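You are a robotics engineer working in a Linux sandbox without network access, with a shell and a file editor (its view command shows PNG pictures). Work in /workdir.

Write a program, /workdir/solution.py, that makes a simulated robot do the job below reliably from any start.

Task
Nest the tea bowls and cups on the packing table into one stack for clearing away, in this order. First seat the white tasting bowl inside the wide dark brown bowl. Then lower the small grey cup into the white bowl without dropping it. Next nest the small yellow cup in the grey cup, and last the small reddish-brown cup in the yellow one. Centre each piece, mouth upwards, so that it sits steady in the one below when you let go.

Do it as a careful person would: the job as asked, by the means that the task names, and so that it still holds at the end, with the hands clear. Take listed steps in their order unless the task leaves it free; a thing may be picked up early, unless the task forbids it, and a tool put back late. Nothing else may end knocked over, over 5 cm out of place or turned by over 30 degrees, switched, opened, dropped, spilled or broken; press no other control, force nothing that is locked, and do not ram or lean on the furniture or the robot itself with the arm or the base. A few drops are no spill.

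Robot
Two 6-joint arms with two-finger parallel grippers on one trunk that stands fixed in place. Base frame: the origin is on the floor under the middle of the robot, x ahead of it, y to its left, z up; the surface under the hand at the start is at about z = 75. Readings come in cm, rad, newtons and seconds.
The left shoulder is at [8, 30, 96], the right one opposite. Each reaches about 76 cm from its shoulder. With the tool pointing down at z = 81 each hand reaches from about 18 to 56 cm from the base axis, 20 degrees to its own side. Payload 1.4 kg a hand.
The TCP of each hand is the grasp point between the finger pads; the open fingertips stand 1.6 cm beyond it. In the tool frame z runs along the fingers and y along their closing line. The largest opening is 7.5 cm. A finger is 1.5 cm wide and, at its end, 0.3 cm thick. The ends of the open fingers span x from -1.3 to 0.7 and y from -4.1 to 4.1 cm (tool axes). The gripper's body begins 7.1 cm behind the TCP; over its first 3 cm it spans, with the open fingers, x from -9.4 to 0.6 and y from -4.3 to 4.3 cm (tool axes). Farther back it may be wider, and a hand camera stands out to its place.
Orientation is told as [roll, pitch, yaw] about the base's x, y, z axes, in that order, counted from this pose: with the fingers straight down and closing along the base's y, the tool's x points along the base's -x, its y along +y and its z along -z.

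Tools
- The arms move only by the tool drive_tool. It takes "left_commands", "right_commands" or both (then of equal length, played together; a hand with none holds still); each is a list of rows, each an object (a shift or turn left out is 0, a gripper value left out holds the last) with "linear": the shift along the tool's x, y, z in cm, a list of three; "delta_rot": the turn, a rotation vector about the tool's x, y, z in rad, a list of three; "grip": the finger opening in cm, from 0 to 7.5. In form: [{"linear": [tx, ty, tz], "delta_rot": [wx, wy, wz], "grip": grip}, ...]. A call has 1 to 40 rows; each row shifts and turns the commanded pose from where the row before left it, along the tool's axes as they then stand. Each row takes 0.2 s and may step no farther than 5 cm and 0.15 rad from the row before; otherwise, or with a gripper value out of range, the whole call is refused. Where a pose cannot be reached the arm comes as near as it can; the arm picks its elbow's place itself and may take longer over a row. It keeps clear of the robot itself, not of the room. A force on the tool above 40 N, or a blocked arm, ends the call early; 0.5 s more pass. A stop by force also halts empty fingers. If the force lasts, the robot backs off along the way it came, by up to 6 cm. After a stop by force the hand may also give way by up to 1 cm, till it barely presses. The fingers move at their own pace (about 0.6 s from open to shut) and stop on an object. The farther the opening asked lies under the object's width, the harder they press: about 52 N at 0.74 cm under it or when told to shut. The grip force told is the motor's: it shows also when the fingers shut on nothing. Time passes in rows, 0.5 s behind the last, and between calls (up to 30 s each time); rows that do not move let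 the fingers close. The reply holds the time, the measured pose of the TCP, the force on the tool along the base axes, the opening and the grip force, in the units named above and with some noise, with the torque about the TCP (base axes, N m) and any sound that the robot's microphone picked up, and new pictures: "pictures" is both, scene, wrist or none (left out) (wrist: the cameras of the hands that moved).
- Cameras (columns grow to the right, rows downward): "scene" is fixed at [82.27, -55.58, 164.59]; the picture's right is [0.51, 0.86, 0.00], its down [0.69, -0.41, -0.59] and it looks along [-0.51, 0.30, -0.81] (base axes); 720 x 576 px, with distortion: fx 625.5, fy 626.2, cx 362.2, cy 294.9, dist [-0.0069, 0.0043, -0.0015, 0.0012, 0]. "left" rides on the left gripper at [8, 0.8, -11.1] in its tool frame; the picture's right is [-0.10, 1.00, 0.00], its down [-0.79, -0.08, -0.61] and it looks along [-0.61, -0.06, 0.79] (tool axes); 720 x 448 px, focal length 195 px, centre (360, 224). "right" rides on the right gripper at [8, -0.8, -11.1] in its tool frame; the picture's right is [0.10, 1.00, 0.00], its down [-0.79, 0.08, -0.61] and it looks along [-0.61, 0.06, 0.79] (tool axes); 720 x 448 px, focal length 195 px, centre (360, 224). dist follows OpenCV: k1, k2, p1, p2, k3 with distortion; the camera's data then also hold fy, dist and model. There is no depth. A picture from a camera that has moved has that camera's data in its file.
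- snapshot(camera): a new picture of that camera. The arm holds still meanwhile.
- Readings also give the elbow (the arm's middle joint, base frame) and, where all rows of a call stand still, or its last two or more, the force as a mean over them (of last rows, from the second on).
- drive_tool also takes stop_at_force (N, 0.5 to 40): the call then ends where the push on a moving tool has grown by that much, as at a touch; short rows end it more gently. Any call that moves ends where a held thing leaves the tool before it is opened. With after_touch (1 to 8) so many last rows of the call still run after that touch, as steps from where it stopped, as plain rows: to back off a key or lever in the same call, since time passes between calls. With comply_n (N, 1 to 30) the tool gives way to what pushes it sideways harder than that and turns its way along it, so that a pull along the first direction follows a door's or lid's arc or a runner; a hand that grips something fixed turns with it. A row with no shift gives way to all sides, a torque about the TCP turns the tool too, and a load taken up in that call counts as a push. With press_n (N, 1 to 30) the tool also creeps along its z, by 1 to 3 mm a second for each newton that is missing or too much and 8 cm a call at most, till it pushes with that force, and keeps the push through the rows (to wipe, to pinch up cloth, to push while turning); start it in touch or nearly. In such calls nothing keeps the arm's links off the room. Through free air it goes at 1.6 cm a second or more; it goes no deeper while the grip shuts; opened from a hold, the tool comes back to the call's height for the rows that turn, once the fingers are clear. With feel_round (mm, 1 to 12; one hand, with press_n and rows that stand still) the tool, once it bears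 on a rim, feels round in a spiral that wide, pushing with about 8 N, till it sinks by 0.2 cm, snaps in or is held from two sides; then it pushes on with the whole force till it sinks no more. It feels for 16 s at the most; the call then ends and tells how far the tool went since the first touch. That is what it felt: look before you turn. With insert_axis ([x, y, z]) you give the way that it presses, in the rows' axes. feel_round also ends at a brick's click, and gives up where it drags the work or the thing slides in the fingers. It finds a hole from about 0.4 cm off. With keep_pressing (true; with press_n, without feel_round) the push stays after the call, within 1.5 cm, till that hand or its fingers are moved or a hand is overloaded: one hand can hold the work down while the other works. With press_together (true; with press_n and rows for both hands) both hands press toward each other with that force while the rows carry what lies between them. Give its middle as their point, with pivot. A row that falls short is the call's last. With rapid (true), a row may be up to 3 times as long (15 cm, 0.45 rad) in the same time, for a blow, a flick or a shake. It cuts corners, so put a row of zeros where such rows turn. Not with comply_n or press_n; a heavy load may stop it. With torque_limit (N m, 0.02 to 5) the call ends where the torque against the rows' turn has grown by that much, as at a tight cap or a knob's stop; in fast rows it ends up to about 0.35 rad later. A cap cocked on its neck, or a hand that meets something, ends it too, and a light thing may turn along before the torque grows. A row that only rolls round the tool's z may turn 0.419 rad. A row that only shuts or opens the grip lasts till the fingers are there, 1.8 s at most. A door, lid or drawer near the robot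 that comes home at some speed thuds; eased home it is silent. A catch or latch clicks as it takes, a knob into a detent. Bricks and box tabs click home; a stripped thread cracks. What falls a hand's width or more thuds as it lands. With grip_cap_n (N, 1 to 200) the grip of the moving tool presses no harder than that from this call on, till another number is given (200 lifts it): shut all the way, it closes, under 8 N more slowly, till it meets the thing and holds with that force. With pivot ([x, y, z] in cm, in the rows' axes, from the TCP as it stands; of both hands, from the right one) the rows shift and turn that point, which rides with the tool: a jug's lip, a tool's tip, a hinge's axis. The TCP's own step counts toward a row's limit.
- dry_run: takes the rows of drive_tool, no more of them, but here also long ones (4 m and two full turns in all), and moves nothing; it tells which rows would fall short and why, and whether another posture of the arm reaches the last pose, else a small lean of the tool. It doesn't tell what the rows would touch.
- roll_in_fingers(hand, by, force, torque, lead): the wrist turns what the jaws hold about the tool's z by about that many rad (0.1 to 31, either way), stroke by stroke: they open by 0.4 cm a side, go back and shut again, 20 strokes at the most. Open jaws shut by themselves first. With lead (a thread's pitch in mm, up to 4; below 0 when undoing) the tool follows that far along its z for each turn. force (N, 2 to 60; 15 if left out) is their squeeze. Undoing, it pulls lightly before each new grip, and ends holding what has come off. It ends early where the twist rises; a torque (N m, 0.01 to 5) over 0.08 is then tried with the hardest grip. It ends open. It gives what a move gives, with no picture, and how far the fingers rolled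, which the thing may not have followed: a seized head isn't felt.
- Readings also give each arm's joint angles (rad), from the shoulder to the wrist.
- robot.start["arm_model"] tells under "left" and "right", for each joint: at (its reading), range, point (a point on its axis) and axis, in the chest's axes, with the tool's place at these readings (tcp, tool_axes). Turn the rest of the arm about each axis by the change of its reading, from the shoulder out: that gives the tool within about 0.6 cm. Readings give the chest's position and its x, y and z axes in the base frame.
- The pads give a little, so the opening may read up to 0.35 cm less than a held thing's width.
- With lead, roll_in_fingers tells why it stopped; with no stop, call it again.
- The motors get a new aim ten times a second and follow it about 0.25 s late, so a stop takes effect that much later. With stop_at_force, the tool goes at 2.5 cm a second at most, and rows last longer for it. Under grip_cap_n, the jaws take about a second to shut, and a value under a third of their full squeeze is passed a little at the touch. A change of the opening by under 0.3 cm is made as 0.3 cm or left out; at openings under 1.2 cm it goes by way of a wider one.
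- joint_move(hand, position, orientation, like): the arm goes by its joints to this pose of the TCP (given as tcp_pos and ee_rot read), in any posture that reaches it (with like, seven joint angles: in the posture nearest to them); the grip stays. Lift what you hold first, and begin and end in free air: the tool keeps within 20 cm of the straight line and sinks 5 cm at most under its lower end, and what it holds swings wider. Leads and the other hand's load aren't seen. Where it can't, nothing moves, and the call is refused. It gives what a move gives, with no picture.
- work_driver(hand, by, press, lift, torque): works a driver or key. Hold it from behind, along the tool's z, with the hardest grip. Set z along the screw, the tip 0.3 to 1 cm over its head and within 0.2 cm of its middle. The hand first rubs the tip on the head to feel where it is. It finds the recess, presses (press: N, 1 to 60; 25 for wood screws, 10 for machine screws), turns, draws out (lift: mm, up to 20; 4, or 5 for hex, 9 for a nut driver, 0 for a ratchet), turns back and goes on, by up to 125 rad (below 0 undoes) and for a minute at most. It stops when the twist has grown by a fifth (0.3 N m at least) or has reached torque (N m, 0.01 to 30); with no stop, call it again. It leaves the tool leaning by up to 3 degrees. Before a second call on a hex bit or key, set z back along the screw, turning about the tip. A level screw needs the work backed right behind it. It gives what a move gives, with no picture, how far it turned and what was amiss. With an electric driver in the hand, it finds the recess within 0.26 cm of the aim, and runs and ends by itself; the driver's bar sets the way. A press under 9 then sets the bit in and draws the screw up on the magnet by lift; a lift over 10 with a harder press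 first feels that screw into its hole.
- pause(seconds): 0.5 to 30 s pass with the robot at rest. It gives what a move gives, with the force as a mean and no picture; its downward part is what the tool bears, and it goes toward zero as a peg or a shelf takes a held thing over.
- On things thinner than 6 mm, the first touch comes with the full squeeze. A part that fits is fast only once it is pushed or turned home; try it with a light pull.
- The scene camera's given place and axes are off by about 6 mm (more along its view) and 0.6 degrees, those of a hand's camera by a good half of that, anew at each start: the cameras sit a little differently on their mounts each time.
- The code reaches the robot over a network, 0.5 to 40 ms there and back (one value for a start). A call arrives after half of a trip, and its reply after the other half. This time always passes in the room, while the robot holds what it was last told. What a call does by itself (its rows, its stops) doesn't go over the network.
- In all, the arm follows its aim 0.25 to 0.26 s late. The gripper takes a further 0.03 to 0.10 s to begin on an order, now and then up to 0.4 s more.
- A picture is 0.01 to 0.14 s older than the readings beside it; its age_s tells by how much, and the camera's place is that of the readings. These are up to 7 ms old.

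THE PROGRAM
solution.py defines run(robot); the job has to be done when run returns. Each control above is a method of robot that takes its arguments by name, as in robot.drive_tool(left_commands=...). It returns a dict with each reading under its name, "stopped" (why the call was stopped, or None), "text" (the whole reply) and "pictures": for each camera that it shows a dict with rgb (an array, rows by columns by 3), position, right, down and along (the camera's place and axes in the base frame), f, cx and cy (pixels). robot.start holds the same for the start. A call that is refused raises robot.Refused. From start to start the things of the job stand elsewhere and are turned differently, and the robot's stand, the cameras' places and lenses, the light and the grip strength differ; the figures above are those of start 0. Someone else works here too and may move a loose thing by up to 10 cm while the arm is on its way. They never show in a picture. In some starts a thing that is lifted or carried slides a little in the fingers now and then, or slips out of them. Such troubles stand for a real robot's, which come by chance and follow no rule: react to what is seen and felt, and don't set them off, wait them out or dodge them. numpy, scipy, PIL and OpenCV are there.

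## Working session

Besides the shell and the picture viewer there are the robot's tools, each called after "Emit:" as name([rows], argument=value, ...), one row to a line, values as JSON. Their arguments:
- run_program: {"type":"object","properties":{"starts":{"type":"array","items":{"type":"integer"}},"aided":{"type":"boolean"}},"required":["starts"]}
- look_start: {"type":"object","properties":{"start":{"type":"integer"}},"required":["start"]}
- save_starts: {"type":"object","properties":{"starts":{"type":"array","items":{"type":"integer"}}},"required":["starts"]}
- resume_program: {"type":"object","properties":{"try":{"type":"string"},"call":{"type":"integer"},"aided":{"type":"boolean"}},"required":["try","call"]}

Start 0 reads:
clock: 0.0
left_tcp_pos: [30.56, 29.99, 100.3]
left_ee_rot: [-0.007, 0.0, 0.0]
left_contact_force: [1.0, 0.4, -0.3]
left_torque: [0.01, 0.02, -0.03]
left_opening: 7.51
left_finger_force: 0.1
left_joint angles: [-0.003, 0.068, 0.0, 1.663, 1.41, 1.564, -0.005]
left_elbow: [9.79, 30.01, 122.3]
right_tcp_pos: [30.34, -47.53, 100.37]
right_ee_rot: [-0.011, 0.002, -0.005]
right_contact_force: [0.1, 0.4, 0.0]
right_torque: [-0.01, 0.0, 0.01]
right_opening: 7.51
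right_finger_force: 0.1
right_joint angles: [-0.543, 0.25, 0.0, 1.449, 1.44, 1.581, -0.538]
right_elbow: [13.3, -34.39, 121.61]
chest position: [0.0, -0.0, 96.01]
chest axes: [[1.0, 0.0, 0.0], [0.0, 1.0, 0.0], [0.0, 0.0, 1.0]]
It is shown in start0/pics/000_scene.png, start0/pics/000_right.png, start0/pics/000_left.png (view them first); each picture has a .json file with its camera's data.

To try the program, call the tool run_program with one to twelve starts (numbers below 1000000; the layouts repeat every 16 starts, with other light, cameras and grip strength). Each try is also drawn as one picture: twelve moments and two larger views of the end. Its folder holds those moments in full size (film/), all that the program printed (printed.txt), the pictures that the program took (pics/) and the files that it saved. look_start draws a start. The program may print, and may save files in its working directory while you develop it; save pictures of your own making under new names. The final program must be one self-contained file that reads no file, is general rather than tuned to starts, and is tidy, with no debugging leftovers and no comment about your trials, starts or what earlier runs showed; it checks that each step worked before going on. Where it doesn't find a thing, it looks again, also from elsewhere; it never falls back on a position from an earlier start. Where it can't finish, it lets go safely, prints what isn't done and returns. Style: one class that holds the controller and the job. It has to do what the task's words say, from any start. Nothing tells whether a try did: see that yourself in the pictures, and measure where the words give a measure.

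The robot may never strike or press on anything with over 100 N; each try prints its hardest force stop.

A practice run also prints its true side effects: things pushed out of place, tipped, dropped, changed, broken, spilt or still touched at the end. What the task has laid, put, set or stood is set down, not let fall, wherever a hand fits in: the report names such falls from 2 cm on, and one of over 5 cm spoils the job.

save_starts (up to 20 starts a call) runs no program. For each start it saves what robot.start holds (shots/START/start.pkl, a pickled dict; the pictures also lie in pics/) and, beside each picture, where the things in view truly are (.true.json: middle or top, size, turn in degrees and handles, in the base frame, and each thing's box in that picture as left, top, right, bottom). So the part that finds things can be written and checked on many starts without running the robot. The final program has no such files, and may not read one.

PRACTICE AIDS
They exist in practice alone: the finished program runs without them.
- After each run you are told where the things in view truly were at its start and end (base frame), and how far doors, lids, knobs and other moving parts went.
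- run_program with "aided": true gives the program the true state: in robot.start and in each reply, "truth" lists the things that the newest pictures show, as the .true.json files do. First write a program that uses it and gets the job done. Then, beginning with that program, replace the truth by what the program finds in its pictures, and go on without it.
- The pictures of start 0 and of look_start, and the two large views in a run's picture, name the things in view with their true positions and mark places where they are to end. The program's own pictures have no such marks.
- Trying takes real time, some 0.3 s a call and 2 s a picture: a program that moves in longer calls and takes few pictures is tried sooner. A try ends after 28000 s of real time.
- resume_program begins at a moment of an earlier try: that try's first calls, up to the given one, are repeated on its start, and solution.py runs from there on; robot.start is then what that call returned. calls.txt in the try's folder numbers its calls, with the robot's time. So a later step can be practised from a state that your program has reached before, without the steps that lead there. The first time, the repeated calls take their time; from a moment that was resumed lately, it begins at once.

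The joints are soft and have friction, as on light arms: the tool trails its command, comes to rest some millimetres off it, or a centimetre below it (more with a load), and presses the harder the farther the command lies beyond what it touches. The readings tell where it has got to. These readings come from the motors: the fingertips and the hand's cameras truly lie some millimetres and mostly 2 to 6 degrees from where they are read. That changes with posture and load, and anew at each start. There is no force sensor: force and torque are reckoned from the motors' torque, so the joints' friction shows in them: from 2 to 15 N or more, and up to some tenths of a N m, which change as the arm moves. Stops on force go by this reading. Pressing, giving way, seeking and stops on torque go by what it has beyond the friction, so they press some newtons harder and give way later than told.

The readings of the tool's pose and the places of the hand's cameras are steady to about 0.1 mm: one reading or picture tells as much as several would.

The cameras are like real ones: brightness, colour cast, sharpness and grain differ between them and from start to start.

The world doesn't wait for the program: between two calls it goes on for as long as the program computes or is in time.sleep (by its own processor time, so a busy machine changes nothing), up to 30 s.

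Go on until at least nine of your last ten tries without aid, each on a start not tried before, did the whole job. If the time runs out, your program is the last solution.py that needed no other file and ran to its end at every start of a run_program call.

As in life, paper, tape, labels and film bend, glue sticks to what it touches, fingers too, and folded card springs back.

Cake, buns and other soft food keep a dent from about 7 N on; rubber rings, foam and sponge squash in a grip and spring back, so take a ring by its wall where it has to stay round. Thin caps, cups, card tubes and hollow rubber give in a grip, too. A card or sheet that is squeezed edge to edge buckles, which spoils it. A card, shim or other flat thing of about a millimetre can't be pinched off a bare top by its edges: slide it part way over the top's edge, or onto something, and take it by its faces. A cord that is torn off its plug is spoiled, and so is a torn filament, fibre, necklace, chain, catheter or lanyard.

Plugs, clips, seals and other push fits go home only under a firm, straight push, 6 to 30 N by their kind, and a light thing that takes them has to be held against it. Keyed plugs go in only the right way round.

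```bash
cd /workdir; ls -laR . | head -50; cat start0/pics/*.json; nproc; free -g; python3 -V; pip list 2>/dev/null | head -60
```

```text
.:
total 16
drwxr-xr-x  4 agent agent 4096 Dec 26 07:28 .
drwxr-xr-x 22 root  root  4096 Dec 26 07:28 ..
drwxr-xr-x  2 agent agent 4096 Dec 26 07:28 pics
drwxr-xr-x  3 agent agent 4096 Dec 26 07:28 start0

./pics:
total 8
drwxr-xr-x 2 agent agent 4096 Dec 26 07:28 .
drwxr-xr-x 4 agent agent 4096 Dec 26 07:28 ..

./start0:
total 12
drwxr-xr-x 3 agent agent 4096 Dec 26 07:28 .
drwxr-xr-x 4 agent agent 4096 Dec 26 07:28 ..
drwxr-xr-x 2 agent agent 4096 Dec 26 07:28 pics

./start0/pics:
total 1652
drwxr-xr-x 2 agent agent   4096 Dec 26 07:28 .
drwxr-xr-x 3 agent agent   4096 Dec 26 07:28 ..
-rw-r--r-- 1 agent agent    194 Jan  1  1970 000_left.json
-rw-r--r-- 1 agent agent 503140 Jan  1  1970 000_left.png
-rw-r--r-- 1 agent agent    196 Jan  1  1970 000_right.json
-rw-r--r-- 1 agent agent 483373 Jan  1  1970 000_right.png
-rw-r--r-- 1 agent agent    275 Jan  1  1970 000_scene.json
-rw-r--r-- 1 agent agent 676727 Jan  1  1970 000_scene.png
{"position": [22.6, 30.88, 111.4], "right": [0.098, 0.9951, -0.0072], "down": [0.786, -0.0729, 0.6139], "along": [0.6104, -0.0658, -0.7894], "f": 194.6, "cx": 360.0, "cy": 224.0, "age_s": 0.045}{"position": [22.31, -48.19, 111.5], "right": [-0.0923, 0.9957, -0.0103], "down": [0.7881, 0.0794, 0.6104], "along": [0.6086, 0.0482, -0.792], "f": 194.6, "cx": 360.0, "cy": 224.0, "age_s": 0.029}{"position": [82.27, -55.58, 164.59], "right": [0.5099, 0.8602, 0.0], "down": [0.6927, -0.4106, -0.5929], "along": [-0.5101, 0.3024, -0.8052], "f": 625.5, "cx": 362.2, "cy": 294.9, "fy": 626.2, "dist": [-0.0069, 0.0043, -0.0015, 0.0012, 0], "model": "radial", "age_s": 0.032}2
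               total        used        free      shared  buff/cache   available
Mem:               3           0           3           0           0           3
Swap:              0           0           0
Python 3.13.15
```

View /workdir/start0/pics/000_scene.png

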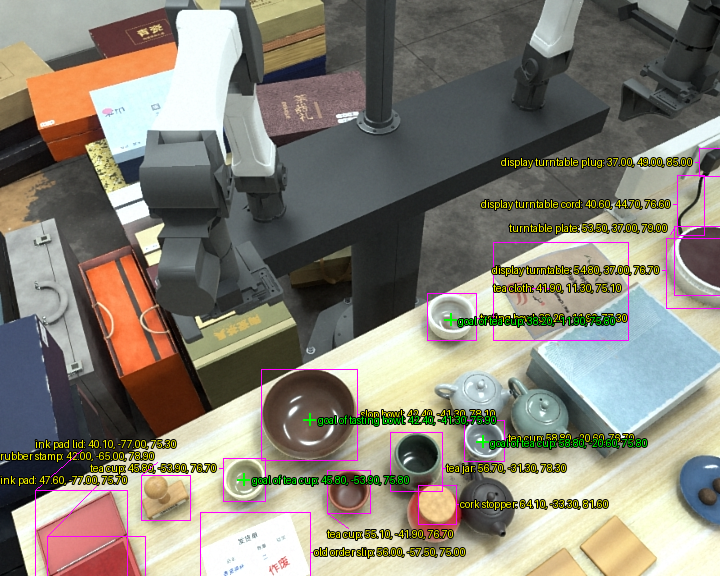

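View /workdir/start0/pics/000_right.png

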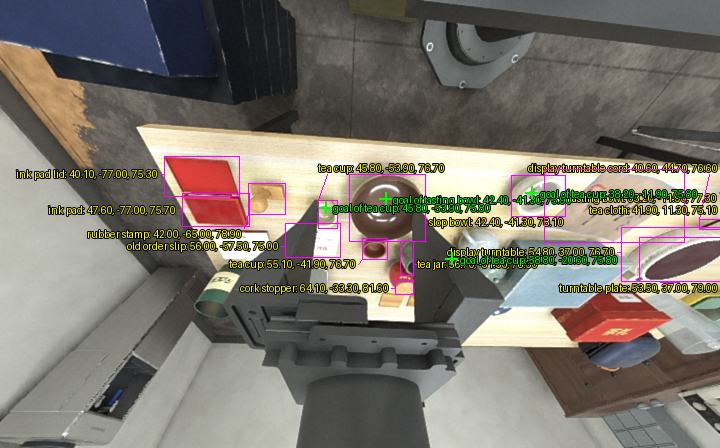

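View /workdir/start0/pics/000_left.png

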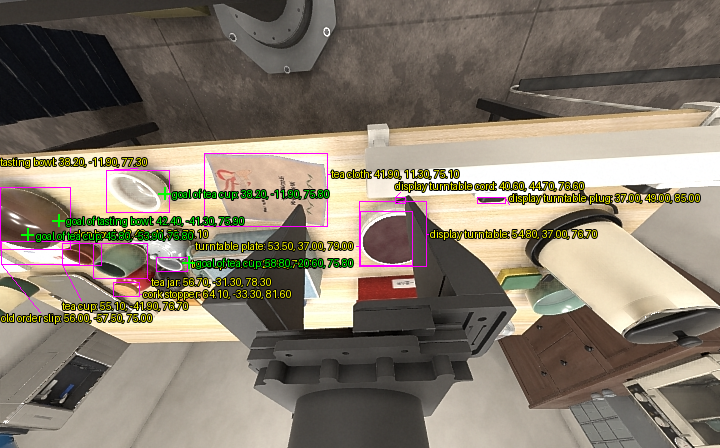

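Emit:
save_starts(starts=[0,1,2,3,4,5,6,7,8,9,10,11,12,13,14,15,16,17,18,19])

```text
shots/0: start.pkl, pics/000_scene.true.json, pics/000_right.true.json, pics/000_left.true.json
shots/1: start.pkl, pics/000_scene.true.json, pics/000_right.true.json, pics/000_left.true.json
shots/2: start.pkl, pics/000_scene.true.json, pics/000_right.true.json, pics/000_left.true.json
shots/3: start.pkl, pics/000_scene.true.json, pics/000_right.true.json, pics/000_left.true.json
shots/4: start.pkl, pics/000_scene.true.json, pics/000_right.true.json, pics/000_left.true.json
shots/5: start.pkl, pics/000_scene.true.json, pics/000_right.true.json, pics/000_left.true.json
shots/6: start.pkl, pics/000_scene.true.json, pics/000_right.true.json, pics/000_left.true.json
shots/7: start.pkl, pics/000_scene.true.json, pics/000_right.true.json, pics/000_left.true.json
shots/8: start.pkl, pics/000_scene.true.json, pics/000_right.true.json, pics/000_left.true.json
shots/9: start.pkl, pics/000_scene.true.json, pics/000_right.true.json, pics/000_left.true.json
shots/10: start.pkl, pics/000_scene.true.json, pics/000_right.true.json, pics/000_left.true.json
shots/11: start.pkl, pics/000_scene.true.json, pics/000_right.true.json, pics/000_left.true.json
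shots/12: start.pkl, pics/000_scene.true.json, pics/000_right.true.json, pics/000_left.true.json
shots/13: start.pkl, pics/000_scene.true.json, pics/000_right.true.json, pics/000_left.true.json
shots/14: start.pkl, pics/000_scene.true.json, pics/000_right.true.json, pics/000_left.true.json
shots/15: start.pkl, pics/000_scene.true.json, pics/000_right.true.json, pics/000_left.true.json
shots/16: start.pkl, pics/000_scene.true.json, pics/000_right.true.json, pics/000_left.true.json
shots/17: start.pkl, pics/000_scene.true.json, pics/000_right.true.json, pics/000_left.true.json
shots/18: start.pkl, pics/000_scene.true.json, pics/000_right.true.json, pics/000_left.true.json
shots/19: start.pkl, pics/000_scene.true.json, pics/000_right.true.json, pics/000_left.true.json
```

```bash
cd /workdir; ls -R shots | head -30; ls pics | head; python3 -c "
import numpy, scipy, cv2, PIL; print(numpy.__version__, scipy.__version__, cv2.__version__, PIL.__version__)"; python3 -c "import matplotlib" ; python3 -c "import sklearn"; python3 -c "import torch"; which gcc g++
```

```text
shots:
0
1
10
11
12
13
14
15
16
17
18
19
2
3
4
5
6
7
8
9

shots/0:
pics
start.pkl

shots/0/pics:
000_left.json
000_left.png
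000_left.true.json
2.3.5 1.16.1 4.12.0 12.3.0Traceback (most recent call last):
  File "<string>", line 1, in <module>
    import matplotlib
ModuleNotFoundError: No module named 'matplotlib'
Traceback (most recent call last):
  File "<string>", line 1, in <module>
    import sklearn
ModuleNotFoundError: No module named 'sklearn'
Traceback (most recent call last):
  File "<string>", line 1, in <module>
    import torch
ModuleNotFoundError: No module named 'torch'
which: no gcc in (/usr/local/sbin:/usr/local/bin:/usr/sbin:/usr/bin:/sbin:/bin)
which: no g++ in (/usr/local/sbin:/usr/local/bin:/usr/sbin:/usr/bin:/sbin:/bin)
```

```bash
cd /workdir; cat shots/0/pics/000_scene.true.json; echo; python3 -c "
import pickle
s=pickle.load(open('shots/0/start.pkl','rb'))
for k,v in s.items():
    if k=='pictures':
        for c,p in v.items():
            print(c,{a:(b if a!='rgb' else b.shape) for a,b in p.items()})
    else: print(k,repr(v))
"
```

```text
{"time_s": 0.0, "things": [{"name": "tasting bowl", "centre": [38.2, -11.9, 77.3], "size": [8.1, 8.1, 4.7], "yaw": 15.0, "tilt": 0, "foot_top_z": [75.0, 79.7], "box": [427, 293, 476, 340]}, {"name": "slop bowl", "centre": [42.4, -41.3, 78.1], "size": [14.0, 14.0, 6.2], "yaw": -4.0, "tilt": 0, "foot_top_z": [75.0, 81.2], "box": [261, 369, 357, 460]}, {"name": "tea cup", "centre": [58.8, -20.6, 76.7], "size": [6.0, 6.0, 3.4], "yaw": 90.0, "tilt": 0, "foot_top_z": [75.0, 78.4], "box": [464, 420, 504, 461]}, {"name": "tea cup", "centre": [45.8, -53.9, 76.7], "size": [6.0, 6.0, 3.4], "yaw": -80.0, "tilt": 0, "foot_top_z": [75.0, 78.4], "box": [223, 458, 265, 501]}, {"name": "tea cup", "centre": [55.1, -41.9, 76.7], "size": [6.0, 6.0, 3.4], "yaw": -103.0, "tilt": 0, "foot_top_z": [75.0, 78.4], "box": [327, 470, 370, 513]}, {"name": "display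 turntable plug", "centre": [37.0, 49.0, 85.0], "size": [3.6, 4.0, 4.3], "yaw": 90.0, "tilt": 90, "foot_top_z": [83.0, 87.0], "box": [699, 148, 726, 176]}, {"name": "display turntable cord", "centre": [40.6, 44.7, 76.6], "corners": [[37.9, 48.8, 80.6], [45.1, 37.0, 76.0], [45.1, 37.0, 76.0], [38.8, 49.4, 76.5]], "top_z": 82.0, "box": [677, 175, 704, 235]}, {"name": "rubber stamp", "centre": [42.0, -65.0, 78.9], "size": [6.2, 3.2, 7.8], "yaw": 90.0, "tilt": 0, "foot_top_z": [75.0, 82.8], "handles": [[42.0, -65.0, 81.1]], "box": [141, 475, 190, 520]}, {"name": "turntable plate", "centre": [53.5, 37.0, 79.0], "moves": "turns", "axis": [0.0, 0.0, 1.0], "pivot": [53.5, 37.0, 78.6], "now": -0.0, "shut_open": [0.0, 360.0], "box": [674, 226, 730, 295]}, {"name": "tea cloth", "centre": [41.9, 11.3, 75.1], "corners": [[33.0, 1.8, 75.2], [48.0, -0.9, 75.1], [51.4, 20.6, 75.1], [36.4, 23.2, 75.1]], "top_z": 75.3, "own_corners": [[48.0, -0.9, 75.1], [51.4, 20.6, 75.1], [36.4, 23.2, 75.1], [33.0, 1.8, 75.2]], "lies_open": 1.0, "box": [493, 242, 628, 340]}, {"name": "display turntable", "centre": [54.8, 37.0, 76.7], "size": [16.4, 19.0, 3.4], "yaw": 90.0, "tilt": 0, "foot_top_z": [75.0, 78.4], "box": [666, 238, 730, 308]}, {"name": "old order slip", "centre": [56.0, -57.5, 75.0], "corners": [[50.6, -63.3, 75.0], [59.6, -64.6, 75.0], [61.4, -51.7, 75.0], [52.4, -50.4, 75.0]], "top_z": 75.1, "own_corners": [[59.6, -64.6, 75.0], [61.4, -51.7, 75.0], [52.4, -50.4, 75.0], [50.6, -63.3, 75.0]], "lies_open": 1.0, "box": [200, 512, 310, 590]}, {"name": "tea jar", "centre": [56.7, -31.3, 78.3], "size": [7.5, 7.5, 6.6], "yaw": 90.0, "tilt": 0, "foot_top_z": [75.0, 81.6], "box": [390, 432, 442, 491]}, {"name": "ink pad lid", "centre": [40.1, -77.0, 75.3], "handles": [[36.4, -77.0, 75.3]], "moves":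 "turns", "axis": [0.0, -1.0, 0.0], "pivot": [43.8, -77.0, 75.9], "now": 180.0, "shut_open": [0.0, 180.0], "box": [35, 490, 127, 577]}, {"name": "cork stopper", "centre": [64.1, -33.3, 81.6], "size": [5.0, 5.0, 1.9], "yaw": 90.0, "tilt": 0, "foot_top_z": [80.6, 82.5], "box": [418, 485, 456, 524]}, {"name": "ink pad", "centre": [47.6, -77.0, 75.7], "size": [11.0, 7.2, 1.4], "yaw": 90.0, "tilt": 0, "foot_top_z": [75.0, 76.4], "box": [47, 536, 145, 589]}]}
stopped None
text 'clock: 0.0\nleft_tcp_pos: [30.56, 29.99, 100.3]\nleft_ee_rot: [-0.007, 0.0, 0.0]\nleft_contact_force: [1.0, 0.4, -0.3]\nleft_torque: [0.01, 0.02, -0.03]\nleft_opening: 7.51\nleft_finger_force: 0.1\nleft_joint angles: [-0.003, 0.068, 0.0, 1.663, 1.41, 1.564, -0.005]\nleft_elbow: [9.79, 30.01, 122.3]\nright_tcp_pos: [30.34, -47.53, 100.37]\nright_ee_rot: [-0.011, 0.002, -0.005]\nright_contact_force: [0.1, 0.4, 0.0]\nright_torque: [-0.01, 0.0, 0.01]\nright_opening: 7.51\nright_finger_force: 0.1\nright_joint angles: [-0.543, 0.25, 0.0, 1.449, 1.44, 1.581, -0.538]\nright_elbow: [13.3, -34.39, 121.61]\nchest position: [0.0, -0.0, 96.01]\nchest axes: [[1.0, 0.0, 0.0], [0.0, 1.0, 0.0], [0.0, 0.0, 1.0]]'
clock 0.0
left_tcp_pos [30.56, 29.99, 100.3]
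left_ee_rot [-0.007, 0.0, 0.0]
left_contact_force [1.0, 0.4, -0.3]
left_torque [0.01, 0.02, -0.03]
left_opening 7.51
left_finger_force 0.1
left_joint angles [-0.003, 0.068, 0.0, 1.663, 1.41, 1.564, -0.005]
left_elbow [9.79, 30.01, 122.3]
right_tcp_pos [30.34, -47.53, 100.37]
right_ee_rot [-0.011, 0.002, -0.005]
right_contact_force [0.1, 0.4, 0.0]
right_torque [-0.01, 0.0, 0.01]
right_opening 7.51
right_finger_force 0.1
right_joint angles [-0.543, 0.25, 0.0, 1.449, 1.44, 1.581, -0.538]
right_elbow [13.3, -34.39, 121.61]
chest position [0.0, -0.0, 96.01]
chest axes [[1.0, 0.0, 0.0], [0.0, 1.0, 0.0], [0.0, 0.0, 1.0]]
scene {'position': array([ 82.27, -55.58, 164.59]), 'right': array([0.5099, 0.8602, 0.    ]), 'down': array([ 0.6927, -0.4106, -0.5929]), 'along': array([-0.5101,  0.3024, -0.8052]), 'f': 625.5, 'cx': 362.2, 'cy': 294.9, 'fy': 626.2, 'dist': array([-0.0069,  0.0043, -0.0015,  0.0012,  0.    ]), 'model': 'radial', 'age_s': 0.032, 'rgb': (576, 720, 3)}
right {'position': array([ 22.31, -48.19, 111.5 ]), 'right': array([-0.0923,  0.9957, -0.0103]), 'down': array([0.7881, 0.0794, 0.6104]), 'along': array([ 0.6086,  0.0482, -0.792 ]), 'f': 194.6, 'cx': 360.0, 'cy': 224.0, 'age_s': 0.029, 'rgb': (448, 720, 3)}
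left {'position': array([ 22.6 ,  30.88, 111.4 ]), 'right': array([ 0.098 ,  0.9951, -0.0072]), 'down': array([ 0.786 , -0.0729,  0.6139]), 'along': array([ 0.6104, -0.0658, -0.7894]), 'f': 194.6, 'cx': 360.0, 'cy': 224.0, 'age_s': 0.045, 'rgb': (448, 720, 3)}
arm_model {'left': {'at': [-0.00384, 0.06859, 0.0, 1.66278, 1.4097, 1.56347, -0.00471], 'range': [[-2.58309, 3.01942], [-1.53589, 2.05949], [0.0, 0.0], [0.03491, 3.05433], [-1.53589, 1.53589], [0.03491, 3.10669], [-2.05949, 2.05949]], 'point': [[6.0, 30.0, -4.09], [8.0, 30.01, 0.0], [8.0, 30.01, 0.0], [9.81, 30.01, 26.34], [34.96, 30.11, 28.34], [38.91, 30.13, 20.94], [34.96, 30.09, 17.41]], 'axis': [[0.0, 0.0, -1.0], [-0.0039, 1.0, 0.0], [0.0, 0.0, 0.0], [-0.0039, 1.0, 0.0], [-0.0039, 1.0, 0.0], [1.0, 0.0039, 0.0003], [-0.0004, 0.0074, 1.0]], 'slides': [False, False, False, False, False, False, False], 'tcp': [30.56, 29.99, 4.31], 'tool_axes': [[-1.0, 0.0008, -0.0004], [0.0008, 1.0, -0.0074], [0.0004, -0.0074, -1.0]]}, 'right': {'at': [-0.54367, 0.24993, 0.0, 1.44932, 1.43902, 1.58074, -0.53791], 'range': [[-2.58309, 3.01942], [-1.53589, 2.05949], [0.0, 0.0], [0.03491, 3.05433], [-1.53589, 1.53589], [0.03491, 3.10669], [-2.05949, 2.05949]], 'point': [[6.0, -30.0, -4.09], [7.71, -31.03, 0.0], [7.71, -31.03, 0.0], [13.3, -34.41, 25.58], [34.75, -47.37, 28.39], [38.15, -49.43, 21.0], [34.77, -47.42, 17.46]], 'axis': [[0.0, 0.0, 1.0], [0.5172, 0.8559, 0.0], [0.0, 0.0, 0.0], [0.5172, 0.8559, 0.0], [0.5172, 0.8559, 0.0], [-0.8559, 0.5172, -0.0033], [-0.0024, -0.0102, -0.9999]], 'slides': [False, False, False, False, False, False, False], 'tcp': [30.34, -47.53, 4.37], 'tool_axes': [[-1.0, 0.0056, 0.0023], [0.0056, 0.9999, -0.0102], [-0.0024, -0.0102, -0.9999]]}}
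```

```bash
cd /workdir; mkdir -p tmp; python3 -c "
import cv2, numpy as np
for g in range(4):
    ims=[cv2.imread(f'shots/{i}/pics/000_scene.png') for i in range(g*4,g*4+4)]
    for k,im in enumerate(ims): cv2.putText(im,str(g*4+k),(10,30),0,1,(0,255,255),2)
    cv2.imwrite(f'tmp/m{g}.png',np.vstack([np.hstack(ims[:2]),np.hstack(ims[2:])]))
"
```

```text
(no output)
```

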